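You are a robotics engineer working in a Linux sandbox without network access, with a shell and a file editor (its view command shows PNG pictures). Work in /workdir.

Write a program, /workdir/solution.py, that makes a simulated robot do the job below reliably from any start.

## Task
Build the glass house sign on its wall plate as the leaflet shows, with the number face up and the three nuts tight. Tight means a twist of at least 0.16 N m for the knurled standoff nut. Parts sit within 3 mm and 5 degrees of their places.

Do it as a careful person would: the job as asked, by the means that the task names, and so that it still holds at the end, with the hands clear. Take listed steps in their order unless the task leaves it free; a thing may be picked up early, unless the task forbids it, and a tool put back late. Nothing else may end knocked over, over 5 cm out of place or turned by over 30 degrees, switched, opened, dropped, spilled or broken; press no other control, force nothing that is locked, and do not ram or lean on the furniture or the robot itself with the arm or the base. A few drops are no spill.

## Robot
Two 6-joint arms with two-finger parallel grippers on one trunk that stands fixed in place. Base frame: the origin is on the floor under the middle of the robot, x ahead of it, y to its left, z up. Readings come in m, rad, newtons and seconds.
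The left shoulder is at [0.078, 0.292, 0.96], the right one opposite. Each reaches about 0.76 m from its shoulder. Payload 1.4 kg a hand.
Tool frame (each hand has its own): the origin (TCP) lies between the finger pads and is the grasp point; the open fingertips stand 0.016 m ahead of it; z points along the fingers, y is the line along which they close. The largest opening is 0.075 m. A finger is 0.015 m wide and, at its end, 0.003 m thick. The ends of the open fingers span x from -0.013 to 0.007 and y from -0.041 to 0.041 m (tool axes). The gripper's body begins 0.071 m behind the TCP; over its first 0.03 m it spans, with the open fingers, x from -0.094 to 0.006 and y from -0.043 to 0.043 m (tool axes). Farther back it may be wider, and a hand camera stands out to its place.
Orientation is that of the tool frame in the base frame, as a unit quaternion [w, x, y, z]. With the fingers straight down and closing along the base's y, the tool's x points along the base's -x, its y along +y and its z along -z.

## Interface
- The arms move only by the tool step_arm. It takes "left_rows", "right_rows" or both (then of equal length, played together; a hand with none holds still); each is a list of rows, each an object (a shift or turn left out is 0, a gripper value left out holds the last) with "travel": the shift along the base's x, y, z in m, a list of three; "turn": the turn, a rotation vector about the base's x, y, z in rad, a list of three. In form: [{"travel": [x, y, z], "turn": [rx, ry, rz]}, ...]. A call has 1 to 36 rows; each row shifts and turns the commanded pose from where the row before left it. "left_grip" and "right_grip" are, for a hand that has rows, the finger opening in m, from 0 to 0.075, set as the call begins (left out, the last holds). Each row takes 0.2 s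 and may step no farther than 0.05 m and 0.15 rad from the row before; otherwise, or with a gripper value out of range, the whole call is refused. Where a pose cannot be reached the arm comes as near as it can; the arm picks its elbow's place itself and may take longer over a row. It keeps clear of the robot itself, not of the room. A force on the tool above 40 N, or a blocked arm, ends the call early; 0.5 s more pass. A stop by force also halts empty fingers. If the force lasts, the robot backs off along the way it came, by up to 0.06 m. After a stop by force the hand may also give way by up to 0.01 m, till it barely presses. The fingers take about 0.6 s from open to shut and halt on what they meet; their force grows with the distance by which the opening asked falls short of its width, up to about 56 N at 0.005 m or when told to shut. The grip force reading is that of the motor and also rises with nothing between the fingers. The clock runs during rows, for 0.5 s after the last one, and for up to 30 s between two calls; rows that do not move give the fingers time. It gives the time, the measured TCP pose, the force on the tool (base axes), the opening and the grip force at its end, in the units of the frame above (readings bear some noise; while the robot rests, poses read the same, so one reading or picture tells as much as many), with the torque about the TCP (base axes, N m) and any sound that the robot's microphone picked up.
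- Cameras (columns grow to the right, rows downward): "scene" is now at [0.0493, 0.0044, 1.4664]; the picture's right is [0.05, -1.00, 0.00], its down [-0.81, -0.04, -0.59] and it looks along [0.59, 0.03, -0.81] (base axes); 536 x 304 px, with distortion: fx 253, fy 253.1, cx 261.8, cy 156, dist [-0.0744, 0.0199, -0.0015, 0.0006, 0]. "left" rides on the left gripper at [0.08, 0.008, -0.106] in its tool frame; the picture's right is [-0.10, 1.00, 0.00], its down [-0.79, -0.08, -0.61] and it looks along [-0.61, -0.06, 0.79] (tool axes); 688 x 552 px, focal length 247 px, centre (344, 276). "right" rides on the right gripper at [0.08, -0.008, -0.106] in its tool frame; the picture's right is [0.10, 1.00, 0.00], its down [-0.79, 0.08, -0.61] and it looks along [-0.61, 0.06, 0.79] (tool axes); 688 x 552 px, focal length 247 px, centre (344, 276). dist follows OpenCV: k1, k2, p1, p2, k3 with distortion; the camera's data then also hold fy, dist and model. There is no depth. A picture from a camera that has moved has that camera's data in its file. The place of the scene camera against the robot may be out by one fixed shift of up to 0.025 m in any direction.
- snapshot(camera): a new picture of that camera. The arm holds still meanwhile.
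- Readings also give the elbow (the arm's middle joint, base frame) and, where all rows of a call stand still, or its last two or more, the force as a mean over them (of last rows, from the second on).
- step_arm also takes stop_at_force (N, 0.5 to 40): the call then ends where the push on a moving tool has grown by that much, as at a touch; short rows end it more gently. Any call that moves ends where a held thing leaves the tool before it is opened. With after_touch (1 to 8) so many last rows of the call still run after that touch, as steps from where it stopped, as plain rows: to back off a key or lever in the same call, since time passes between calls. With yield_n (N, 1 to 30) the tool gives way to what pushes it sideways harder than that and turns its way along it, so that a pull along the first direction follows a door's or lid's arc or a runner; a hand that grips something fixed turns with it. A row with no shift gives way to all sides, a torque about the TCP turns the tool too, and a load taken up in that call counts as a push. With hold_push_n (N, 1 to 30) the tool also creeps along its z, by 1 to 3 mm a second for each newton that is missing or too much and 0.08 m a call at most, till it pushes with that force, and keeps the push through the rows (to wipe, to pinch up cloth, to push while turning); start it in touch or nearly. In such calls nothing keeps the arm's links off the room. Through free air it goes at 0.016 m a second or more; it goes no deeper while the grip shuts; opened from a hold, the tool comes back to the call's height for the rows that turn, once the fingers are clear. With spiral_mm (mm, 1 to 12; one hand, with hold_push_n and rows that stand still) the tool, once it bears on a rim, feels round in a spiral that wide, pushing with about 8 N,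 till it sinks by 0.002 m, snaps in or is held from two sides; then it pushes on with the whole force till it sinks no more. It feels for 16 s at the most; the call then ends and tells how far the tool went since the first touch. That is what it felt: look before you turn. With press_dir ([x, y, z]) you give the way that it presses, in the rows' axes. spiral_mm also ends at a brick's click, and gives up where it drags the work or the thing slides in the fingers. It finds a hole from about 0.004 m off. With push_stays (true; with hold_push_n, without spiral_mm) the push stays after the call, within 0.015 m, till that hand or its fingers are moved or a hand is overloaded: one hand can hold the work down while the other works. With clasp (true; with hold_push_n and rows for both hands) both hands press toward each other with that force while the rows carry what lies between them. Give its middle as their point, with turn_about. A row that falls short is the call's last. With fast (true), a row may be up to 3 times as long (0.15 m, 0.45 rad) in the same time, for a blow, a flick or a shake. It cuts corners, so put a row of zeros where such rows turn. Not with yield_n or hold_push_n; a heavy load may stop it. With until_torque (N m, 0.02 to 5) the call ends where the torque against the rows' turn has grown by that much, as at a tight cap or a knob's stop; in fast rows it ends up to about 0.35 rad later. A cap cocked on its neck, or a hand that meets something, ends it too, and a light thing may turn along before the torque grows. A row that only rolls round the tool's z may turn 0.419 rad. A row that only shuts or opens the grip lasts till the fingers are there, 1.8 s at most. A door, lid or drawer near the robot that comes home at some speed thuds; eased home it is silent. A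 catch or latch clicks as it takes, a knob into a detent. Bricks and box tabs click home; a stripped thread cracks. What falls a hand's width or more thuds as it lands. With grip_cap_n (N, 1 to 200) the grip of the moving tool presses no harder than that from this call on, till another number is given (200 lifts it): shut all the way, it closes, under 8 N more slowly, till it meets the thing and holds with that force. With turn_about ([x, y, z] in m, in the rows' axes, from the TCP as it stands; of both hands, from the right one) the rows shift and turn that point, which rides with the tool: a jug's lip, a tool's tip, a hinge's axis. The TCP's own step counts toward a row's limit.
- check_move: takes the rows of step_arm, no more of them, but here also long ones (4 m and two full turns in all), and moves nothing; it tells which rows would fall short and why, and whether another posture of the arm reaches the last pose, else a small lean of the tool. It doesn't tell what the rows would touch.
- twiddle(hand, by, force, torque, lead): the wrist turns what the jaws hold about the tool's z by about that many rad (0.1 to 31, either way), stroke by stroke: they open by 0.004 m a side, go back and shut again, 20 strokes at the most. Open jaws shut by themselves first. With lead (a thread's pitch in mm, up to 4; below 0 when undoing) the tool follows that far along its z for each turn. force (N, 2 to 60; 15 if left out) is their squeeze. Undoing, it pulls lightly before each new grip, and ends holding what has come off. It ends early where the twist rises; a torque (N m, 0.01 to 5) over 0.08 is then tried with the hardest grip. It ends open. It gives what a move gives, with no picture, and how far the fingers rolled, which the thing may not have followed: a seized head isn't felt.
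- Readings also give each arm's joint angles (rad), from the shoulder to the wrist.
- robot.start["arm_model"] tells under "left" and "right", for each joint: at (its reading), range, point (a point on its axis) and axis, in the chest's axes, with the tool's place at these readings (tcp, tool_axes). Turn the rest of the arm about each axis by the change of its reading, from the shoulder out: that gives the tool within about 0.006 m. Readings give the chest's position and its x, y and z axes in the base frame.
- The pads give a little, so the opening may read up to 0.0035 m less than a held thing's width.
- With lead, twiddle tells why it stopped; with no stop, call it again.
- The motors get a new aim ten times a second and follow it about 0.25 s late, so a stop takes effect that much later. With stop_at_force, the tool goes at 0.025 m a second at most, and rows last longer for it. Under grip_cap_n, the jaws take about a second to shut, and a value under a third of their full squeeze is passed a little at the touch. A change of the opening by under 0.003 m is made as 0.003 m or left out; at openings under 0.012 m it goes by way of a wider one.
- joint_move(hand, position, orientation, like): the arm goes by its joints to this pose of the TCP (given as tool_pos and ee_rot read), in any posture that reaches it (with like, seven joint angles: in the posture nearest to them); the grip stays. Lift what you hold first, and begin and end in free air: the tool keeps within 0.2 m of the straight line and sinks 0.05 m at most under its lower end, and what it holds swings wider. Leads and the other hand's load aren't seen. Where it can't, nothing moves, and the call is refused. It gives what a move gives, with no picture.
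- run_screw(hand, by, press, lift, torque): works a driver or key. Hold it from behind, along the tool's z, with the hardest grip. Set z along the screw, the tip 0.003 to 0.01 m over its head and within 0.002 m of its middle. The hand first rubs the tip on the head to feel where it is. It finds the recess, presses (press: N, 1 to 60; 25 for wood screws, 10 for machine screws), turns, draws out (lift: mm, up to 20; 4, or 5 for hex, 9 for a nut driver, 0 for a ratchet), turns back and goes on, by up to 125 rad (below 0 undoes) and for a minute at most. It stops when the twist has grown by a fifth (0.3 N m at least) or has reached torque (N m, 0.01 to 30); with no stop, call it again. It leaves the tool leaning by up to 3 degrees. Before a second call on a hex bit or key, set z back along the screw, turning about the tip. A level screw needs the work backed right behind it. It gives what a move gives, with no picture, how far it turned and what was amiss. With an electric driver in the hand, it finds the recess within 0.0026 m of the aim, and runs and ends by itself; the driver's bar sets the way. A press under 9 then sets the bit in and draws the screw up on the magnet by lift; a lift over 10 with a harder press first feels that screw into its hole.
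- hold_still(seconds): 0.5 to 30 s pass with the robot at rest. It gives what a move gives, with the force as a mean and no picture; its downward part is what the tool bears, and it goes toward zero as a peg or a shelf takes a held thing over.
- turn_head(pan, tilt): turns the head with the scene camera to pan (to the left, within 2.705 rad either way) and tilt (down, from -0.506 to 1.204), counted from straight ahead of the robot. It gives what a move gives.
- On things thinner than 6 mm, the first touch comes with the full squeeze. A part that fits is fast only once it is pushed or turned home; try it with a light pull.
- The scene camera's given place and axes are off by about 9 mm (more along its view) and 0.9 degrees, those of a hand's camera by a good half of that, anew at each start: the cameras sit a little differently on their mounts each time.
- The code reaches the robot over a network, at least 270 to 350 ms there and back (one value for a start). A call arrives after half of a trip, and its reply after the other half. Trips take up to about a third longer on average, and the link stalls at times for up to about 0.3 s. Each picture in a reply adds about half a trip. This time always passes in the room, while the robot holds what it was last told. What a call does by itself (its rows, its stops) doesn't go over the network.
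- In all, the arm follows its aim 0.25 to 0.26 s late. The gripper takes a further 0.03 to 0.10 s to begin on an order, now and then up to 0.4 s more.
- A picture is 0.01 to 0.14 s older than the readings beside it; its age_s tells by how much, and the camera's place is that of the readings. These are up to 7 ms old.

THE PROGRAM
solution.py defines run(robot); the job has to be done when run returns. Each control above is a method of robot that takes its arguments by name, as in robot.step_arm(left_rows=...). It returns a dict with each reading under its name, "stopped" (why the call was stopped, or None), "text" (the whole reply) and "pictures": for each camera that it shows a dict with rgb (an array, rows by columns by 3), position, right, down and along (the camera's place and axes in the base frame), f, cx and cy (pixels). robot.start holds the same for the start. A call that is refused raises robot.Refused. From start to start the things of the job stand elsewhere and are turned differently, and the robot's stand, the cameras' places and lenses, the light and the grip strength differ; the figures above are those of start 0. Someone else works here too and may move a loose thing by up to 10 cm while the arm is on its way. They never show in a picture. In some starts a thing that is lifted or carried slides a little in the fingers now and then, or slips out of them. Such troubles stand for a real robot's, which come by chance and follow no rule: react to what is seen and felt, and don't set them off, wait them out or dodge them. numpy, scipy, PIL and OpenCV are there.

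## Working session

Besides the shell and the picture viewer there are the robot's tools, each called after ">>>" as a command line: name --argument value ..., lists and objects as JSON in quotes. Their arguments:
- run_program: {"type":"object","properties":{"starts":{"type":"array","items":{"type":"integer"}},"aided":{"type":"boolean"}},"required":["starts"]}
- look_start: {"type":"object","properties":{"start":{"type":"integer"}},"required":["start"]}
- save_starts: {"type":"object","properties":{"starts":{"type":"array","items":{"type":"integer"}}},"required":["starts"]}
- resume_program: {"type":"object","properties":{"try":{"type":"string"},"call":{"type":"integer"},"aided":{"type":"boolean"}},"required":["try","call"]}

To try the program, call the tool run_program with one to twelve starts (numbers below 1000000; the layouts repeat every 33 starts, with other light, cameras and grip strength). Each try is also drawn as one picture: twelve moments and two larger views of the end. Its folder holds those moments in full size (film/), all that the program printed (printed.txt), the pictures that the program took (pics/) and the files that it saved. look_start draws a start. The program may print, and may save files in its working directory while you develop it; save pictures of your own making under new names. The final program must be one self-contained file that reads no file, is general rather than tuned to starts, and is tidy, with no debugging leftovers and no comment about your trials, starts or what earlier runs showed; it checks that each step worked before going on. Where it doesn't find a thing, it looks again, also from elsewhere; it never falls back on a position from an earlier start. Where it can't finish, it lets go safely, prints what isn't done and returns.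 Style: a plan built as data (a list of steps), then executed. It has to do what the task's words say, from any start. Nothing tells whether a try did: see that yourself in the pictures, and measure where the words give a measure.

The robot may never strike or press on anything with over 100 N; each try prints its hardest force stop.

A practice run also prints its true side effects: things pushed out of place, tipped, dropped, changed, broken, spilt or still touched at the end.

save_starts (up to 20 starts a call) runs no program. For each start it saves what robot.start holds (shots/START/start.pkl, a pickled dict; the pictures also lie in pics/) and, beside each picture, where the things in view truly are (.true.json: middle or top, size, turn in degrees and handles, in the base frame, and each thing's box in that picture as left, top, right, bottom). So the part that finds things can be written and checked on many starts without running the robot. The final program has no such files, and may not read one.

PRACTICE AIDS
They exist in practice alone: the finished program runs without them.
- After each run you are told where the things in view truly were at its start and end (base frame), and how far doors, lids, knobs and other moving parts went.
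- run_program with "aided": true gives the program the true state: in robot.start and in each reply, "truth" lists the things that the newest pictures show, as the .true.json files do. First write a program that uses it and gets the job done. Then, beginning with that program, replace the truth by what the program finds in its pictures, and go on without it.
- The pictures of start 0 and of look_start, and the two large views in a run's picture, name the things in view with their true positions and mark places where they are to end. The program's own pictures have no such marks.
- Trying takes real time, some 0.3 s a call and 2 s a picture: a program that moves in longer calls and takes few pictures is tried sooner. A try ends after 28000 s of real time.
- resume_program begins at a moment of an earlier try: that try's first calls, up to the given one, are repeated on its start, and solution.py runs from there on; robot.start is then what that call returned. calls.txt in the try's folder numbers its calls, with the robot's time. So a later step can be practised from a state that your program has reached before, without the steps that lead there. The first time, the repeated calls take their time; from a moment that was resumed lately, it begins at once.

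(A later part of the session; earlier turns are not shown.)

```bash
cd /workdir; cat vis.py; cat devlog.py
```

```text
from collections import namedtuple
from functools import cached_property, lru_cache
from itertools import product

import cv2
import numpy as np
from scipy.ndimage import gaussian_filter1d
from scipy.spatial import ConvexHull
from scipy.spatial.distance import cdist
from scipy.spatial.transform import Rotation

X, Y, Z = np.eye(3)


def rot(w):
    """Rotation matrix of a rotation vector."""
    return cv2.Rodrigues(np.asarray(w, float))[0]


def rotvec(R):
    """Rotation vector of a rotation matrix."""
    s = np.array([R[2, 1] - R[1, 2], R[0, 2] - R[2, 0], R[1, 0] - R[0, 1]]) / 2
    c, n = (np.trace(R) - 1) / 2, np.linalg.norm(s)
    if c < -0.9:
        return cv2.Rodrigues(R)[0].ravel()
    return s * (np.arctan2(n, c) / n if n > 1e-12 else 1.0)


def unit(v):
    return v / np.maximum(np.linalg.norm(v, axis=-1, keepdims=True), 1e-12)


class Pose:
    """A rigid placement: rotation R and position p."""

    def __init__(self, p=(0, 0, 0), R=None):
        self.p, self.R = np.array(p, float), np.eye(3) if R is None else R

    def __matmul__(self, other):
        return Pose(self.p + self.R @ other.p, self.R @ other.R)

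    def __call__(self, points):
        return np.asarray(points, float) @ self.R.T + self.p

    def inv(self):
        return Pose(-self.R.T @ self.p, self.R.T)

    def moved(self, d):
        """Shifted by d[:3] and turned about its own origin by d[3:], in the parent's axes."""
        return Pose(self.p + d[:3], rot(d[3:]) @ self.R if len(d) > 3 else self.R)

    def minus(self, other):
        return np.r_[self.p - other.p, rotvec(self.R @ other.R.T)]


class Picture:
    """A camera picture with its lens model."""

    def __init__(self, data):
        self.img = data["rgb"].astype(np.float32) / 255
        self.f = np.array([data["f"], data.get("fy", data["f"])])
        self.c = np.array([data["cx"], data["cy"]]) - 0.5
        self.dist = data.get("dist")
        u, _, vt = np.linalg.svd(np.c_[data["right"], data["down"], data["along"]])
        self.given = Pose(data["position"], u @ vt)

    def project(self, pc):
        xy = pc[..., :2] / np.maximum(pc[..., 2:], 1e-3)
        if self.dist is not None:
            k1, k2, p1, p2, k3 = self.dist
            x, y = xy[..., 0], xy[..., 1]
            r2 = np.minimum(x * x + y * y, 3.0)
            g = 1 + r2 * (k1 + r2 * (k2 + r2 * k3))
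            xy = np.stack([x * g + 2 * p1 * x * y + p2 * (r2 + 2 * x * x),
                           y * g + p1 * (r2 + 2 * y * y) + 2 * p2 * x * y], -1)
        return xy * self.f + self.c

    def inside(self, uv, margin=3):
        h, w = self.img.shape[:2]
        return ((uv > margin) & (uv < np.array([w, h]) - 1 - margin)).all(-1)

    def sample(self, uv, img=None):
        uv = uv.astype(np.float32)
        return cv2.remap(self.img if img is None else img, uv[..., 0], uv[..., 1],
                         cv2.INTER_LINEAR, borderMode=cv2.BORDER_REPLICATE)

    @cached_property
    def gradients(self):
        """The slopes of the colours along rows and columns, relative to the brightness there."""
        level = 0.15 + cv2.GaussianBlur(self.img.mean(2), (0, 0), 2)
        soft = cv2.GaussianBlur(self.img, (0, 0), 1.2)
        return [cv2.Sobel(soft, cv2.CV_32F, *d, scale=1 / 8) / level[..., None] for d in ((1, 0), (0, 1))]


# How the colour changes from outside an edge to its inside; ANY takes every change.
ANY, LIGHT, DARK, WOOD, MAT, GREEN, MINT, PALE = range(8)
CONTRAST = np.array([[0, 0, 0], [.33, .34, .33], [-.33, -.34, -.33], [1.0, .1, -.7],
                     [-.9, -.3, .6], [-1.2, .5, .1], [-.4, 1.0, -.1], [-.2, .2, 1.0]])


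class Edges:
    """Points on edges, with the step to the next point, the outward way and the kind of contrast."""

    def __init__(self, points, step, out, kind):
        self.points = points
        self.step, self.out = np.broadcast_to(step, points.shape), np.broadcast_to(out, points.shape)
        self.kind = np.broadcast_to(kind, len(points))

    def __getitem__(self, keep):
        return Edges(self.points[keep], self.step[keep], self.out[keep], self.kind[keep])

    @staticmethod
    def join(items):
        return Edges(*(np.concatenate([getattr(e, k) for e in items]) for k in ("points", "step", "out", "kind")))


def line(a, b, out, kind, trim=0.001):
    a, b = np.array(a, float), np.array(b, float)
    way, length = unit(b - a), np.linalg.norm(b - a)
    n = max(1, int((length - 2 * trim) / 0.001))
    along = trim + (np.arange(n) + 0.5) * (length - 2 * trim) / n
    return Edges(a + along[:, None] * way, way * (length - 2 * trim) / n, np.array(out, float), kind)


def circle(radius, centre=(0, 0, 0), kind=ANY, arc=(0, 2 * np.pi)):
    n = max(6, int((arc[1] - arc[0]) * max(radius, 0.005) / 0.001))
    a = arc[0] + (np.arange(n) + 0.5) * (arc[1] - arc[0]) / n
    out = np.c_[np.cos(a), np.sin(a), 0 * a]
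    return Edges(radius * out + centre, np.cross(Z, out) * radius * (arc[1] - arc[0]) / n, out, kind)


class Prism:
    """An upright convex solid between two heights. Its rims give edges where they form its outline."""

    def __init__(self, rim, z0, z1, kind, top=True, bottom=True):
        self.rim, self.z0, self.z1, self.kind = rim, z0, z1, kind
        self.caps = [(z, way) for z, way, used in ((z1, 1, top), (z0, -1, bottom)) if used]
        some = rim[::max(1, len(rim.points) // 18)]
        walls = np.c_[some.out, -(some.out * some.points).sum(1)]
        self.planes = np.r_[walls, [[0, 0, 1, -z1], [0, 0, -1, z0]]]
        self.cloud = np.concatenate([rim.points[::5] + z * Z for z in np.linspace(z0, z1, int((z1 - z0) / 0.008) + 2)])

    def edges(self, eye):
        faces = ((eye - self.rim.points) * self.rim.out).sum(1) > 0
        found = self.sides(eye)
        for z, way in self.caps:
            e = self.rim[faces != ((eye[2] - z) * way > 0)]
            found.append(Edges(e.points + z * Z, e.step, e.out + way * Z, self.kind))
        return found

    def sides(self, eye):
        return []


class Cylinder(Prism):
    def __init__(self, radius, z0, z1, kind, at=(0, 0), **more):
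        self.radius, self.at = radius, np.array([at[0], at[1], 0.0])
        super().__init__(circle(radius, self.at), z0, z1, kind, **more)

    def sides(self, eye):
        d = (eye - self.at)[:2]
        if np.hypot(*d) <= self.radius or self.z1 - self.z0 < 0.0035:
            return []
        angles = np.arctan2(d[1], d[0]) + np.array([-1, 1]) * np.arccos(self.radius / np.hypot(*d))
        outs = np.c_[np.cos(angles), np.sin(angles), [0, 0]]
        return [line(self.at + self.radius * o + self.z0 * Z, self.at + self.radius * o + self.z1 * Z,
                     o, self.kind, 0.0007) for o in outs]


class Block(Prism):
    """A prism over a polygon whose corners run anticlockwise; they may be rounded."""

    def __init__(self, corners, z0, z1, kind, rounding=0.0, **more):
        self.corners = np.c_[corners, np.zeros(len(corners))]
        ends = np.roll(self.corners, -1, 0)
        self.outs = np.cross(unit(ends - self.corners), Z)
        self.rounding, rim = rounding, []
        for a, b, before, out in zip(self.corners, ends, np.roll(self.outs, 1, 0), self.outs):
            if rounding:
                start = np.arctan2(before[1], before[0])
                rim.append(circle(rounding, a, arc=(start, start + np.arccos(before @ out))))
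            rim.append(line(a + rounding * out, b + rounding * out, out, kind, 0 if rounding else 0.002))
        super().__init__(Edges.join(rim), z0, z1, kind, **more)

    def sides(self, eye):
        if self.rounding or self.z1 - self.z0 < 0.01:
            return []
        faces = ((eye - self.corners) * self.outs).sum(1) > 0
        return [line(self.corners[i] + self.z0 * Z, self.corners[i] + self.z1 * Z,
                     self.outs[i] + self.outs[i - 1], self.kind, 0.003)
                for i in range(len(faces)) if faces[i] != faces[i - 1]]


class Marks:
    """Fixed edges, seen only from the side that they face, if one is given."""
    planes = None

    def __init__(self, edges, facing=None):
        self.fixed, self.facing = edges, facing

    def edges(self, eye):
        if self.facing is None:
            return [self.fixed]
        return [self.fixed[unit(eye - self.fixed.points) @ self.facing > 0.2]]


class Lump:
    """A convex solid that is in the way but gives no edges."""

    def __init__(self, points):
        self.cloud, self.planes = points, np.unique(ConvexHull(points).equations.round(7), axis=0)

    def edges(self, eye):
        return []


class Body:
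    """A frame that rides on its parent and carries shapes."""

    def __init__(self, name, pose, parent=None, shapes=(), doubt=None):
        self.name, self.pose, self.parent, self.shapes, self.doubt = name, pose, parent, list(shapes), doubt

    def hand_over(self, parent, doubt):
        """Lets the body ride on another parent from now on."""
        self.pose, self.parent, self.doubt = parent.world().inv() @ self.world(), parent, doubt

    def solids(self):
        return [shape for shape in self.shapes if shape.planes is not None]

    def cloud(self):
        return np.concatenate([shape.cloud for shape in self.solids()])

    def world(self):
        return self.parent.world() @ self.pose if self.parent else self.pose

    def chain(self):
        return [self] + (self.parent.chain() if self.parent else [])


def outside(solid, points):
    """How far these points lie outside a convex solid."""
    return (points @ solid.planes[:, :3].T + solid.planes[:, 3]).max(1)


def hidden(eye, points, planes, slack=0.0008):
    """Which points a convex solid hides from the eye."""
    start = planes[:, :3] @ eye + planes[:, 3] + slack
    rate = (points - eye) @ planes[:, :3].T
    t = -start / np.where(np.abs(rate) < 1e-12, 1e-12, rate)
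    enter = np.where(rate < 0, t, 0).max(1)
    leave = np.where(rate >= 0, t, 1).min(1)
    return enter < leave


class View:
    """A picture, the body that is its camera, and the bodies to be seen in it."""

    def __init__(self, picture, camera, bodies):
        self.picture, self.camera, self.bodies = picture, camera, list(bodies)

    def pixels(self, points):
        return self.picture.project(self.camera.world().inv()(points))

    def clear(self, points):
        """Which of these world points no solid hides."""
        seen, eye = np.ones(len(points), bool), self.camera.world().p
        for body in self.bodies:
            back = body.world().inv()
            for shape in body.solids():
                if seen.any():
                    seen[seen] = ~hidden(back(eye), back(points[seen]), shape.planes)
        return seen

    def sample(self, spacing=2.5, only=None):
        """Picks the model's visible edge points, evenly spaced in the picture, and closer on small things."""
        cam = self.camera.world()
        picked, owner = [circle(0.01)[:0]], [np.zeros(0, int)]
        for i, body in enumerate(self.bodies):
            to_cam = cam.inv() @ body.world()
            eye = to_cam.inv().p
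            found = [e for shape in body.shapes for e in shape.edges(eye)] if only is None or body in only else []
            if not found:
                continue
            e = Edges.join(found)
            pc = to_cam(e.points)
            uv = self.picture.project(pc)
            ok = (pc[:, 2] > 0.02) & self.picture.inside(uv, 6)
            length = np.linalg.norm(self.picture.project(to_cam(e.points + e.step)) - uv, axis=1) * ok
            pace = np.clip(length.sum() / 80, 0.4 * spacing, spacing)
            ok &= np.diff(np.floor(np.cumsum(np.minimum(length, pace)) / pace), prepend=0) > 0
            picked.append(e[ok])
            owner.append(np.full(ok.sum(), i))
        self.edges, self.owner = Edges.join(picked), np.concatenate(owner)
        seen = self.clear(self.placed(self.edges.points))
        self.edges, self.owner = self.edges[seen], self.owner[seen]
        self.uv = self.pixels(self.placed(self.edges.points))
        way = unit(self.pixels(self.placed(self.edges.points + 0.1 * self.edges.step)) - self.uv)
        out = self.pixels(self.placed(self.edges.points + 1e-4 * self.edges.out)) - self.uv
        self.normal = np.c_[way[:, 1], -way[:, 0]]
        self.normal *= np.where((self.normal * out).sum(1) < 0, -1, 1)[:, None]
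        # Close to the camera a small error spans many pixels, so misfits are counted in coarser units there.
        self.grain = np.clip(0.22 / np.linalg.norm(self.placed(self.edges.points) - cam.p, axis=1), 1, 3)[:, None]

    def placed(self, points):
        result = np.empty_like(points)
        for i in np.unique(self.owner):
            result[self.owner == i] = self.bodies[i].world()(points[self.owner == i])
        return result

    def search(self, reach):
        """Finds, for each model point, the picture's edge within reach along its normal."""
        self.sample()
        if not len(self.uv):
            self.found, self.weight = self.uv, np.zeros(0)
            return
        offsets = np.arange(-np.ceil(reach) - 3, np.ceil(reach) + 3.1, 0.5)
        along = self.uv[:, None] + offsets[None, :, None] * (self.normal * self.grain)[:, None]
        side = np.c_[-self.normal[:, 1], self.normal[:, 0]][:, None]
        profile = sum(self.picture.sample(along + t * side) for t in (-1, 0, 1)) / 3

        def strength(values):
            slope = -2 * gaussian_filter1d(values, 1.6, axis=1, order=1, mode="nearest")
            signed = np.einsum("nsc,nc->ns", slope, CONTRAST[self.edges.kind])
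            return np.where((self.edges.kind == ANY)[:, None], np.linalg.norm(slope, axis=2) / 1.73, signed)

        g = strength(profile) / (0.15 + profile.mean((1, 2)))[:, None]
        peak = (g >= np.roll(g, 1, 1)) & (g > np.roll(g, -1, 1)) & (np.abs(offsets) <= reach)
        score = np.where(peak, np.sqrt(np.clip(g, 0, 0.2)) * np.exp(-0.5 * (offsets / (0.8 * reach)) ** 2), 0)
        best, rows = np.clip(score.argmax(1), 3, len(offsets) - 4), np.arange(len(g))
        self.weight = np.where(score.max(1) > 0, np.clip((g[rows, best] - 0.02) / 0.05, 0, 1), 0)
        # Blur is even in linear light, so the edge's exact place is taken there.
        g = strength(profile ** 2.2)
        best = best - 1 + g[rows[:, None], best[:, None] + np.arange(-1, 2)].argmax(1)
        a, b, c = g[rows, best - 1], g[rows, best], g[rows, best + 1]
        offset = offsets[best] + 0.25 * np.clip((a - c) / np.minimum(a - 2 * b + c, -1e-9), -2, 2)
        self.found = self.uv + offset[:, None] * self.normal * self.grain

    def misfit(self):
        return ((self.found - self.pixels(self.placed(self.edges.points))) * self.normal / self.grain).sum(1)

    def slopes(self, free):
        """How far each edge point moves along its normal for small moves of the free bodies."""
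        points = self.placed(self.edges.points)
        uv = self.pixels(points)
        pull = np.stack([((self.pixels(points + 1e-6 * a) - uv) * self.normal).sum(1) / 1e-6 for a in (X, Y, Z)], 1) / self.grain
        J = np.zeros((len(points), 6 * len(free)))
        for k, body in enumerate(free):
            sign = np.array([body in b.chain() for b in self.bodies], float)[self.owner] - (body in self.camera.chain())
            if not sign.any():
                continue
            axes = body.parent.world().R if body.parent else np.eye(3)
            J[:, 6 * k:6 * k + 3] = sign[:, None] * pull @ axes
            J[:, 6 * k + 3:6 * k + 6] = sign[:, None] * np.cross(points - body.world().p, pull) @ axes
        return J

    def hits(self, bodies=None):
        """For each edge point of these bodies, whether it lies on an edge of the picture."""
        mine = np.array([bodies is None or b in bodies for b in self.bodies])[self.owner]
        return ((self.weight > 0.2) & (np.abs(self.misfit()) < 1.2))[mine]


def spread(shift, turn):
    """A covariance from standard deviations in mm and degrees (one value, or one for each axis)."""
    return np.diag(np.r_[np.broadcast_to(shift, 3) * 1e-3, np.radians(np.broadcast_to(turn, 3))] ** 2)


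def resting(shift, turn=0.02):
    """The doubt (mm, degrees) in the pose of a thing that lies flat on its support."""
    return spread([shift, shift, 0.02], [0.02, 0.02, turn])


def fit(views, priors, reaches=(5, 3, 2, 2), swell=0.0):
    """Moves the bodies in priors ({body: (pose, covariance)}) till the model's edges lie on the pictures'.

    Returns the covariance of each."""
    free = list(priors)
    stiff = [np.linalg.inv(priors[b][1]) for b in free]
    for reach in reaches:
        for view in views:
            view.search(reach)
        for scale in (0.5 * reach, 0.35 * reach, 0.3 * reach):
            H, g = np.zeros((6 * len(free),) * 2), np.zeros(6 * len(free))
            for k, body in enumerate(free):
                H[6 * k:6 * k + 6, 6 * k:6 * k + 6] = stiff[k]
                g[6 * k:6 * k + 6] = stiff[k] @ priors[body][0].minus(body.pose)
            for view in views:
                if len(view.weight):
                    r, J = view.misfit(), view.slopes(free)
                    w = view.weight / (1 + (r / scale) ** 2) ** 2 / (0.45 * reach) ** 2
                    H, g = H + J.T @ (w[:, None] * J), g + J.T @ (w * r)
                    # Blur and shading swell or shrink each outline a little, so its size tells nothing of its distance.
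                    for i in np.unique(view.owner) if swell else ():
                        own = w * (view.owner == i)
                        share = 1 / (own.sum() + 1 / swell ** 2)
                        H, g = H - share * np.outer(own @ J, own @ J), g - share * (own @ J) * (own @ r)
            step = np.linalg.solve(H, g)
            for k, body in enumerate(free):
                body.pose = body.pose.moved(step[6 * k:6 * k + 6])
    cov = np.linalg.inv(H)
    return {b: cov[6 * k:6 * k + 6, 6 * k:6 * k + 6] for k, b in enumerate(free)}


def lattice(*axes):
    """All sums of one move from each axis. An axis is (direction, span, step); a direction has six numbers."""
    lines = [np.outer(np.arange(-round(span / step), round(span / step) + 1) * step, way) for way, span, step in axes]
    return np.array([np.sum(moves, 0) for moves in product(*lines)])


def slide(way):
    return np.r_[way, 0, 0, 0]


def turn(way):
    return np.r_[0, 0, 0, way]


def scan(views, body, moves, pivot=None, spacing=3.0, toll=0.0):
    """Gives the body the one of these moves (world axes, turns about the pivot) that best lays the model on the pictures.

    Any move at all pays the toll, and the longest a little more. Returns the score, of which 1 is the most."""
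    pivot = body.world().p if pivot is None else pivot
    R = Rotation.from_rotvec(moves[:, 3:]).as_matrix()
    shift = pivot + moves[:, :3] - R @ pivot
    score, count = np.zeros(len(moves)), 0
    for view in views:
        carried = body in view.camera.chain()
        view.sample(spacing, [b for b in view.bodies if (body in b.chain()) != carried])
        if not len(view.uv):
            continue
        points, kind = view.placed(view.edges.points), view.edges.kind
        for part in np.array_split(np.arange(len(moves)), len(moves) * len(points) // 200000 + 1):
            if carried:
                uv = view.pixels((points - shift[part, None]) @ R[part])
            else:
                uv = view.pixels(points @ R[part].transpose(0, 2, 1) + shift[part, None])
            slope = sum(view.picture.sample(uv, g) * n[:, None] for g, n in zip(view.picture.gradients, view.normal.T))
            strength = np.where(kind == ANY, np.linalg.norm(slope, axis=2) / 1.73, -(slope * CONTRAST[kind]).sum(2))
            score[part] += (np.tanh(strength / 0.06) * view.picture.inside(uv)).sum(1)
        count += len(points)
    score = score / max(count, 20)
    length = np.linalg.norm(moves / np.maximum(np.abs(moves).max(0), 1e-9), axis=1)
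    best = (score - toll * ((length > 0) + 0.3 * length)).argmax()
    if count:
        moved = Pose(shift[best], R[best]) @ body.world()
        body.pose = body.parent.world().inv() @ moved if body.parent else moved
    return score[best]


def aim_camera(view, body, reach):
    """Turns the body that carries the camera so that the model falls on the picture, from up to reach pixels off."""
    cam, pixel = view.camera.world(), 1 / view.picture.f[0]
    right, down, along = (turn(axis) for axis in cam.R.T)
    for span, step, roll in ((reach, 3, 0.1 * reach), (3, 1.5, 1.5)):
        score = scan([view], body, lattice((right, span * pixel, step * pixel), (down, span * pixel, step * pixel),
                                           (along, np.radians(roll), np.radians(step / 2))), cam.p, 7)
    return score


def agreement(views, bodies=None):
    """The share of the bodies' edge points that lie on an edge of the pictures; None where too little is in view."""
    good = np.concatenate([view.hits(bodies) for view in views])
    return good.mean() if len(good) >= 12 else None
import pickle, time, builtins, os
import numpy as np
np.set_printoptions(linewidth=200, suppress=True, precision=4, legacy="1.25")
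T0 = time.time()
os.getcwd() == "/workdir" or os.makedirs("log", exist_ok=True)
STATE = dict(calls=0, move=0.0, pic=0.0, pics=0, n=0, recent=[], reply={}, truth=None)


def note(*a):
    with open("dev.txt", "a") as f:
        builtins.print(*a, file=f)


def fmt(d):
    d = np.asarray(d)
    return "[" + " ".join("%.1f" % v for v in d[:3] * 1e3) + (" ; " + " ".join("%.1f" % v for v in np.degrees(d[3:])) if len(d) > 3 else "") + "]"


class Spy:
    def __init__(self, robot):
        self.robot, self.start, self.Refused = robot, robot.start, robot.Refused
        for t in robot.start.get("truth") or []:
            if "board" in t["name"]:
                STATE["C"] = np.array([t["centre"][0] + 0.02, t["centre"][1], 0.76])

    def __getattr__(self, name):
        def call(**k):
            t = time.time()
            STATE["calls"] += 1
            r = getattr(self.robot, name)(**k)
            if r.get("truth"):
                STATE["truth"] = r["truth"]
                for x in r["truth"]:
                    if "board" in x["name"] and "C" not in STATE:
                        STATE["C"] = np.array([x["centre"][0] + 0.02, x["centre"][1], 0.76])
            if name == "snapshot":
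                STATE["pic"] += time.time() - t
                STATE["pics"] += 1
                STATE["recent"] = STATE["recent"][-3:] + [(k["camera"], r["pictures"][k["camera"]])]
            else:
                STATE["move"] += time.time() - t
                STATE["reply"] = {a: b for a, b in r.items() if a not in ("pictures", "truth")}
                odd = [l for l in r["text"].split("\n") if ("reach" in l or "sound" in l or "stop" in l or "heard" in l or "left the" in l) and "so far" not in l]
                if odd:
                    note("   !!", r["time"], odd)
            return r
        return call


def state(c):
    B = c.bodies() + [a.camera for a in c.arms]
    return [(b.name, b.pose.p, b.pose.R, B.index(b.parent) if b.parent else None) for b in B], [a.opening for a in c.arms]


def record(c, kind, tag, n, views=None, priors=None, seek=None):
    if kind == "state":
        STATE["before"] = state(c)
        return
    STATE["n"] += 1
    B = c.bodies()
    pickle.dump(dict(tag=tag, before=STATE["before"], state=state(c), pics=STATE["recent"][-n:], truth=STATE["truth"], reply=STATE["reply"],
                     priors={B.index(b): (p.p, p.R, cov) for b, (p, cov) in priors.items() if b in B}), open("log/%03d.pkl" % STATE["n"], "wb"))
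    from vis import agreement, Pose
    out = []
    for k, b in enumerate(B):
        if b in priors and (b.name in ("left", "right") or b in (seek or ())):
            was = Pose(*STATE["before"][0][k][1:3])
            tool = b.name in ("left", "right")
            out.append(f"| {b.name} {fmt(b.pose.minus(was))} " + "/".join("%.2f" % (agreement([v], None if tool else [b]) or -1) for v in views if not tool or v.camera.parent is b))
    note("look#%d" % STATE["n"], tag, *out)


NAMES = {"long": "long", "short": "short", "bush": "bush", "nut": "nut", "green": "green", "clear": "clear", "plate": "plate"}


def truth(c, body):
    """True place relative to the true board, mm."""
    if not STATE["truth"] or STATE.get("C") is None:
        return ""
    p = c.board.pose.inv()(body.middle() if hasattr(body, "middle") else body.world().p)
    T = [t for t in STATE["truth"] if NAMES[body.name] in t["name"]]
    if not T:
        return ""
    t = min(T, key=lambda t: np.linalg.norm(t["centre"] - STATE["C"] - p))
    return f"true {np.round((t['centre'] - STATE['C']) * 1e3).astype(int)} y{t['yaw']:.0f} t{t['tilt']}"


def checkpoint(c, name):
    robot, c.robot = c.robot, None
    pickle.dump((c, {k: STATE[k] for k in ("calls", "n", "C") if k in STATE}), open(f"ck_{name}.pkl", "wb"))
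    c.robot = robot
    note(f"=== {name}: calls {STATE['calls']} sim {STATE['reply'].get('time')} real {time.time() - T0:.0f} cpu {time.process_time():.0f} move {STATE['move']:.0f} pic {STATE['pic']:.0f}/{STATE['pics']}")


def nut_yaw(c, nut):
    T = [t for t in STATE["truth"] or [] if "nut" in t["name"]]
    if not T or "C" not in STATE:
        return 0
    p = c.board.pose.inv()(nut.middle())
    return min(T, key=lambda t: np.linalg.norm(t["centre"] - STATE["C"] - p))["yaw"]


def dump(c):
    STATE["troubles"] = STATE.get("troubles", 0) + 1
    for part in c.lost + [p for a in c.arms for p in c.held(a)]:
        for t in STATE["truth"] or []:
            if NAMES[part.name] in t["name"] and "C" in STATE:
                note("    is", part.name, np.round((t["centre"] - STATE["C"]) * 1e3).astype(int), "y", t["yaw"], "t", t["tilt"])
    checkpoint(c, "t%d" % STATE["troubles"])
```

```bash
cd /workdir; grep -n "def plan_strokes" -A 85 old/v4/job.py; cat sub.py; cat t_dry.py
```

```text
586:    def plan_strokes(self, nut):
587-        """Chooses the hand, its lean and the widest range of yaws in which it can turn a nut."""
588-        choices = []
589-        points = [self.stud(nut.stud, height) for height in (STUD_TOP + 0.02, SEAT["nut"])]
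590-        skip = [self.plate] + [part for part in self.parts if part.stud == nut.stud]
591-        for arm, pitch, spare in product(self.arms, (45, 50, 55, 60, 65), (0.11, 0.07)):
592-            yaws = []
593-            for way in (1, -1):
594-                for yaw in arm.bearing(points[0]) + way * np.arange(0, 41, 5):
595-                    poses = [apex_at(point, facing(yaw, pitch)) for point in points]
596-                    if arm.room(poses, spare) < spare or self.clearance(arm, poses[1], AJAR, skip) < 0.004:
597-                        break
598-                    yaws.append(yaw)
599-            if len(yaws) > 5:
600-                choices.append((np.ptp(yaws) - pitch / 2 + 500 * spare, arm.side, pitch, max(yaws), min(yaws)))
601-        if not choices:
602-            raise Trouble("no hand can turn the nut")
603-        _, side, pitch, first, last = max(choices)
604-        note("strokes", side, pitch, round(first), round(last))  # DEV
605-        return self.arms[side == "right"], pitch, first, last
606-
607-    def screw_on(self, stud):
608-        """Puts a nut on a stud, runs it down with light strokes of the hand and pulls it tight with a firm grip."""
609-        self.slip_on("nut", stud)
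610-        nut = self.mounted("nut", stud)
611-        arm, pitch, first, last = self.plan_strokes(nut)
612-        descent = 0.001 * (first - last) / 360
613-
614-        def at(yaw):
615-            return apex_at(self.stud(stud, nut.pose.p[2] + 0.004), facing(yaw, pitch))
616-
617-        def round_to(end):
618-            start = heading(arm.tool.pose.R[:, 2])
619-            return [at(yaw) for yaw in np.linspace(start, end, int(abs(end - start) / 7.5) + 2)[1:]]
620-
621-        def see():
622-            nut.doubt = nut.doubt + spread([0, 0, 1], 0)
623-            self.expect(nut, self.look([arm], {nut: []}, tag="nut"), 0.2)
624-
625-        self.visit(arm, shifted(at((first + last) / 2), 0.025 * Z), AJAR)
626-        see()
627-        self.move(arm, straight(arm.tool.pose, at((first + last) / 2)), gain=0.7)
628-        idle, firm_strokes = [], 0
629-        for stroke in range(int(0.012 / descent)):
630-            self.move(arm, round_to(first), grip=AJAR, pause=3, pace=0.045, gain=0.5)
631-            if stroke % 4 == 0 or firm_strokes:
632-                see()
633-            self.settle(arm, at(first), 0.003)
634-            was = nut_yaw(self, nut)  # DEV
635-            if not firm_strokes and nut.pose.p[2] > SEAT["nut"] + 0.0012 and stroke * descent < 0.0075:
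636-                self.move(arm, round_to(last), grip=0, pause=4, pace=0.045, grip_cap_n=8)
637-                idle.append(arm.torque[2])
638-                nut.pose.p[2] -= 0.9 * descent
639-                note("stroke", stroke, "nut %.0f" % ((nut_yaw(self, nut) - was - 10) % -360 + 10), "est %.1f" % (nut.pose.p[2] * 1e3), arm.torque[2], truth(self, nut))  # DEV
640-                continue
641-            firm_strokes += 1
642-            self.grip(arm, 0, wait=4, grip_cap_n=45 if firm_strokes * descent < 0.002 else 200)
643-            if not self.move(arm, round_to(last + 7), pace=0.045, until_torque=TWIST - 0.03):
644-                self.move(arm, swing(arm.tool.pose, self.stud(stud, STUD_TOP), -7), wait=2)
645-            # The joints' friction shows in the reading as it did while the nut ran free.
646-            twist = arm.torque[2] - (np.median(idle) if len(idle) > 2 else 0.12)
647-            note("firm", stroke, "nut %.0f" % ((nut_yaw(self, nut) - was - 10) % -360 + 10), "est %.1f" % (nut.pose.p[2] * 1e3), arm.torque[2], "twist %.2f" % twist, STATE["reply"][arm.side + "_gripper_force"], truth(self, nut), truth(self, self.plate))  # DEV
648-            if twist > TWIST:
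649-                self.grip(arm, AJAR, wait=4)
650-                self.rise(arm, 0.025)
651-                self.plate.doubt = self.plate.doubt + resting(0.7, 1.5)
652-                return
653-        raise Trouble("the nut doesn't come tight")
654-
655-    def inspect(self):
656-        """Checks that the nuts are all the way down."""
657-        if self.gauge("nut") > 0.0025:
658-            raise Trouble("a nut stands high on its stud")
659-
660-    def stand_clear(self):
661-        self.travel({arm: self.park(arm) for arm in self.arms}, {arm: OPEN for arm in self.arms})
662-
663-
664-PLAN = ([("find the board", Job.find_board), ("check the hand cameras", Job.calibrate), ("look over the kit", Job.survey)]
665-        + [(f"long barrel on stud {i + 1}", Job.slip_on, "long", i) for i in range(3)]
666-        + [("green disc", Job.lay_disc, "green")]
667-        + [(f"short barrel on stud {i + 1}", Job.slip_on, "short", i) for i in range(3)]
668-        + [("clear disc, number up", Job.lay_disc, "clear")]
669-        + [(f"bush on stud {i + 1}", Job.slip_on, "bush", i) for i in range(3)]
670-        + [("bushes down in the glass", Job.seat_bushes)]
671-        + [(f"nut tight on stud {i + 1}", Job.screw_on, i) for i in range(3)]
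def sub(f, *pairs):
    s=open(f).read()
    for a,b in pairs:
        assert s.count(a)==1,(f,a,s.count(a))
        s=s.replace(a,b)
    open(f,'w').write(s)
import sys,time,pickle,types,json,glob
import job,cell,devlog
from job import *
V=len(sys.argv)>2
job.note=cell.note=lambda *a: print('   ',*a) if a[0]=='unreachable' or V and a[0].split()[0] in ('hold','strokes','stagger') else None
job.checkpoint=lambda *a:None; job.dump=lambda *a:None
STATE['reply']={'time':0,'left_gripper_force':0,'right_gripper_force':0}
class Dry(Job):
    high=1; rows=0; worst=1
    def play(self,aims,grips=None,gain=0,wait=0,**o):
        self.rows+=max(len(a.rows(v)) for a,v in aims.items())+wait+5
        for arm,a in aims.items():
            arm.aim=a[-1]; arm.q=a[-1]+arm.sag(a[-1]); arm.tool.pose=arm.chain(arm.q)[0]
            arm.torque=np.array([0,0,0.5 if o.get('grip_cap_n',0)>30 else 0.1]); arm.force=np.zeros(3)
            if grips and arm in grips:
                g=grips[arm]
                if g==0:
                    p=min(self.parts,key=lambda p:np.linalg.norm(p.middle()-arm.tool.pose([0,0,.01]))-(RADIUS[p.name] if p.name in POSTS and abs(arm.tool.pose.R[2,1])>.7 else 0)); g=p.width(arm.tool.pose.R)
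                arm.opening=g
        return True
    def look(self,arms,seek=None,tag=''): return []
    def expect(self,*a): pass
    def kept(self,v): return [View(None,None,[])]
    def peer(self,p):
        v=Job.peer(self,p)
        if len(v)<2: print('   one peer',np.round(p,2))
        return v
    def on_stud(self,views,kind,stud):
        h=0.0038 if kind=='bush' and self.high>0 else 0; self.high-=kind=='bush'
        return Match(100,.9,Pose(self.stud(stud,SEAT[kind]+h)))
job.agreement=lambda *a:1
import arm as A
A.FRICTION[:]=0; A.PLAY[:]=0
L=[(.5,0),(.5,.1),(.55,0),(.55,.05),(.6,-.1),(.6,.1),(.65,-.05),(.65,.1),(.5,-.1),(.6,0)]
for C in L[int(sys.argv[1])::2]:
    r=types.SimpleNamespace(start=pickle.load(open('shots/0/start.pkl','rb')),Refused=ZeroDivisionError)
    c=Dry(r); c.board.pose=Pose([*C,0.76]); t=time.time()
    ok=all(carry_out(c,s) for s in PLAN[2:])
    for o in OUTLOOKS: attempt(c,'outlook',Job.look_out,*o)
    attempt(c,'clear',Job.stand_clear)
    print(C,ok,'sim %.0f cpu %.0f'%(c.rows*.2,time.time()-t))
```

```bash
cd /workdir; ls runs | tail -40; grep -h "^stroke" runs/021_start*/dev.txt | cut -c1-150 | head -40; grep -h "gauge bush" runs/021_start*/dev.txt | cut -c1-120 | head -60
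```

```text
012_start0
012_start1
013_start0
013_start1
014_start1
015_start0
015_start1
015_start3
015_start7
016_start1
017_start1
018_start1
019_start2
019_start26
019_start4
020_start0
020_start1
020_start17
020_start2
020_start26
020_start28
020_start3
020_start31
020_start4
020_start6
020_start7
020_start8
021_start0
021_start1
021_start17
021_start2
021_start26
021_start28
021_start3
021_start31
021_start4
021_start6
021_start7
021_start8
022_start1
strokes right 55 54 -6 [0.11 0.17]
stroke 8 nut -60 twist 0.04 [ 0.11 -0.06  0.02] [-3.1 -3.2  0.5] 11.0 true [ 50  -1 128] y-57 t0 true [13  0 87] y-90 t0
stroke 8 nut -57 twist 0.11 [ 0.08 -0.03  0.08] [-3.1 -3.2 -0.4] 5.0 true [ 50   0 128] y-114 t0 true [12  0 87] y-90 t0
stroke 40 nut -60 twist 0.14 [ 0.15 -0.03  0.11] [-3.2 -2.8 -0.6] 33.2 true [ 51   0 127] y102 t0 true [13  0 87] y-90 t0
stroke 40 nut -59 twist 0.13 [ 0.17 -0.04  0.09] [-4.8 -3.2  0.4] 32.3 true [ 51   0 126] y-78 t0 true [13  0 87] y-90 t0
stroke 40 nut -60 twist 0.09 [ 0.11 -0.04  0.05] [-3.8 -3.5  0. ] 37.1 true [ 51   0 125] y80 t0 true [13  0 87] y-90 t0
stroke 40 nut -59 twist 0.08 [0.13 0.02 0.06] [-2.6 -2.4 -0.4] 33.4 true [ 51   0 125] y-115 t0 true [13  0 87] y-90 t0
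stroke 200 nut -58 twist 0.07 [0.09 0.04 0.04] [-5.  -2.5 -1.3] 55.3 true [ 50   0 124] y57 t0 true [13  0 87] y-90 t0
strokes right 45 61 1 [0.11 0.18]
stroke 8 nut -59 twist 0.07 [ 0.04 -0.02  0.05] [-2.8 -2.  -0.4] 10.5 true [-25  44 128] y-48 t0 true [12  1 87] y-90 t0
stroke 8 nut -59 twist 0.07 [0.06 0.   0.04] [-3.6 -3.4 -0.7] 6.7 true [-25  44 128] y-107 t0 true [13  1 87] y-90 t0
stroke 40 nut -59 twist 0.10 [ 0.18 -0.03  0.07] [-3.4 -3.  -1.3] 37.3 true [-25  44 127] y-53 t0 true [12  1 87] y-90 t0
stroke 40 nut -61 twist 0.08 [ 0.1  -0.12  0.06] [-3.  -2.2 -0.4] 36.5 true [-25  44 127] y-175 t0 true [12  1 87] y-90 t0
stroke 40 nut -60 twist 0.13 [ 0.19 -0.06  0.1 ] [-2.5 -3.4 -1.2] 36.2 true [-25  44 126] y59 t0 true [13  1 87] y-90 t0
stroke 40 nut -59 twist 0.06 [ 0.14 -0.05  0.04] [-2.2 -3.  -0.3] 35.2 true [-24  44 126] y-80 t0 true [13  0 87] y-90 t0
stroke 200 nut -60 twist 0.03 [-0.05  0.12  0.01] [-3.1 -2.6  1.4] 55.0 true [-24  44 126] y146 t0 true [13  0 87] y-90 t0
strokes right 45 53 -7 [0.11 0.22]
stroke 8 nut -56 twist 0.09 [ 0.03 -0.08  0.07] [-3.2 -2.6  0. ] 5.6 true [-24 -43 128] y-48 t0 true [13  0 87] y-90 t0
stroke 8 nut -61 twist 0.09 [ 0.05 -0.07  0.07] [-2.3 -2.4 -0.6] 6.2 true [-24 -43 128] y-109 t0 true [13  0 87] y-90 t0
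stroke 40 nut -60 twist 0.08 [ 0.12 -0.02  0.06] [-3.1 -2.6 -0.3] 36.1 true [-26 -43 127] y-171 t0 true [12 -1 87] y-91 t0
stroke 40 nut -60 twist 0.09 [ 0.22 -0.05  0.07] [-3.2 -2.7  0.5] 32.9 true [-26 -44 126] y30 t0 true [12 -1 87] y-90 t0
stroke 40 nut -60 twist 0.02 [0.   0.09 0.  ] [-3.  -2.1 -0.1] 32.3 true [-25 -44 126] y-140 t0 true [12 -1 87] y-90 t0
stroke 40 nut -59 twist 0.11 [0.11 0.06 0.1 ] [-1.9 -1.3  0.2] 36.9 true [-25 -44 125] y64 t0 true [12 -1 87] y-90 t0
stroke 200 nut -60 twist 0.10 [0.09 0.17 0.09] [-0.1 -1.   1.2] 54.9 true [-25 -44 125] y-104 t0 true [12 -1 87] y-90 t0
strokes right 50 59 -1 [0.11 0.16]
stroke 8 nut -61 twist 0.05 [ 0.11 -0.03  0.03] [-3.1 -3.3 -0.1] 6.5 true [ 50   0 128] y-66 t0 true [13  0 87] y-90 t0
stroke 8 nut -59 twist 0.04 [0.08 0.06 0.04] [1.8 0.1 0.8] 7.0 true [ 50   0 128] y-125 t0 true [13  0 87] y-90 t0
stroke 40 nut -60 twist 0.07 [0.01 0.09 0.1 ] [7.8 4.6 1.3] 36.3 true [ 51   0 127] y-42 t0 true [13  0 87] y-90 t0
stroke 40 nut -60 twist 0.06 [ 0.11 -0.16  0.04] [-4.6 -4.  -0.2] 32.8 true [ 51   0 127] y-146 t0 true [13  0 87] y-90 t0
stroke 40 nut -60 twist 0.09 [0.06 0.26 0.07] [-0.5 -2.4 -0.1] 36.8 true [ 51   0 127] y94 t0 true [13  0 87] y-90 t0
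stroke 40 nut -59 twist 0.08 [ 0.   -0.13  0.06] [-2.  -2.5 -0.2] 36.9 true [ 51   0 126] y-41 t0 true [13  0 87] y-90 t0
stroke 200 nut -59 twist 0.04 [ 0.12 -0.11  0.02] [-4.2 -2.9  0.7] 54.7 true [ 51   0 126] y-150 t0 true [13  0 87] y-90 t0
strokes right 45 66 6 [0.11 0.19]
stroke 8 nut -61 twist 0.06 [ 0.15 -0.03  0.04] [-2.4 -2.9  0.4] 10.5 true [-24  43 128] y-45 t0 true [13  0 87] y-90 t0
stroke 8 nut -57 twist 0.07 [0.03 0.05 0.06] [-1.8 -2.2  0.2] 6.0 true [-24  43 128] y-102 t0 true [13  0 87] y-90 t0
stroke 40 nut -61 twist 0.02 [0.02 0.02 0.  ] [-3.7 -2.4  0.4] 33.0 true [-24  44 127] y-100 t0 true [13  0 87] y-90 t0
stroke 40 nut -61 twist 0.06 [ 0.09 -0.1   0.04] [-3.9 -3.  -0.1] 32.9 true [-24  44 127] y115 t0 true [13  0 87] y-90 t0
stroke 40 nut -60 twist 0.05 [0.08 0.08 0.04] [-2.6 -2.5 -0.8] 32.9 true [-24  44 126] y-30 t0 true [13  0 87] y-90 t0
stroke 40 nut -63 twist 0.01 [0.18 0.   0.01] [0.3 0.7 0.7] 35.4 true [-24  44 126] y-171 t0 true [13  0 87] y-90 t0
stroke 200 nut -63 twist 0.07 [ 0.19 -0.2   0.06] [-2.2 -2.5  0.5] 54.8 true [-24  43 125] y43 t0 true [13  0 87] y-90 t0
  gauge bush 0 113.0 13 0.41 true [ 50   0 114] y-11 t5
  gauge bush 1 113.0 56 0.71 true [-24  44 114] y-5 t4
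  gauge bush 2 113.0 63 0.77 true [-25 -42 114] y7 t1
  gauge bush 0 113.0 -24 0.10 true [ 73 -10 114] y133 t180
  gauge bush 0 109.1 35 0.57 true [ 50   0 110] y-4 t0
  gauge bush 1 109.1 57 0.71 true [-24  44 110] y5 t0
  gauge bush 2 112.5 67 0.78 true [-25 -43 114] y-4 t7
  gauge bush 0 115.0 -15 0.18 true [-26 -13 114] y-177 t180
  gauge bush 0 109.1 -19 0.16 true [ 76  -7 114] y-24 t180
  gauge bush 0 109.6 31 0.57 true [ 50   0 110] y-3 t0
  gauge bush 1 109.6 54 0.69 true [-24  43 110] y6 t0
  gauge bush 2 109.6 63 0.78 true [-25 -43 110] y10 t0
  gauge bush 0 109.1 17 0.44 true [ 50   0 110] y-3 t0
  gauge bush 1 109.6 55 0.70 true [-25  44 110] y2 t0
  gauge bush 2 113.5 62 0.75 true [-25 -43 114] y7 t6
  gauge bush 0 109.1 20 0.47 true [ 50   0 110] y-3 t0
  gauge bush 1 109.6 55 0.70 true [-25  44 110] y6 t0
  gauge bush 2 109.6 66 0.78 true [-25 -43 110] y16 t0
  gauge bush 0 109.1 22 0.49 true [ 51   0 110] y10 t0
  gauge bush 1 109.6 51 0.70 true [-24  43 110] y6 t0
  gauge bush 2 110.1 62 0.78 true [-24 -44 110] y8 t0
  gauge bush 0 109.1 16 0.44 true [ 51   0 110] y5 t0
  gauge bush 1 109.6 65 0.78 true [-24  43 110] y7 t0
  gauge bush 2 113.0 65 0.81 true [-25 -43 114] y14 t6
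  gauge bush 0 109.1 18 0.45 true [ 50   0 110] y3 t0
  gauge bush 1 109.6 63 0.77 true [-24  43 110] y7 t0
  gauge bush 2 110.1 63 0.79 true [-25 -43 110] y20 t0
  gauge bush 0 109.1 19 0.46 true [ 50  -1 110] y-8 t0
  gauge bush 1 109.6 46 0.66 true [-25  43 110] y20 t0
  gauge bush 2 110.6 51 0.71 true [-24 -44 110] y9 t0
  gauge bush 0 109.6 35 0.61 true [ 51  -1 110] y-2 t0
  gauge bush 1 109.6 51 0.69 true [-24  43 110] y13 t0
  gauge bush 2 110.1 66 0.81 true [-24 -44 110] y9 t0
  gauge bush 0 109.1 25 0.52 true [ 50  -1 110] y0 t0
  gauge bush 1 109.6 51 0.70 true [-25  42 110] y19 t0
  gauge bush 2 110.1 61 0.75 true [-25 -44 110] y12 t0
  gauge bush 0 109.1 26 0.51 true [ 51  -1 110] y11 t0
  gauge bush 1 112.5 46 0.63 true [-24  43 114] y8 t6
  gauge bush 2 113.0 63 0.75 true [-25 -43 114] y0 t6
  gauge bush 0 109.6 28 0.52 true [ 50   0 110] y14 t0
  gauge bush 1 109.6 57 0.71 true [-25  43 110] y14 t0
  gauge bush 2 109.6 69 0.79 true [-25 -43 110] y-4 t0
  gauge bush 0 109.1 13 0.41 true [ 51  -1 110] y8 t0
  gauge bush 1 109.6 54 0.70 true [-24  43 110] y10 t0
  gauge bush 2 113.5 63 0.76 true [-24 -43 114] y-8 t6
  gauge bush 0 109.1 12 0.40 true [ 51   0 110] y3 t0
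  gauge bush 1 110.1 56 0.71 true [-24  43 110] y19 t0
  gauge bush 2 110.1 65 0.78 true [-24 -43 110] y-12 t0
```

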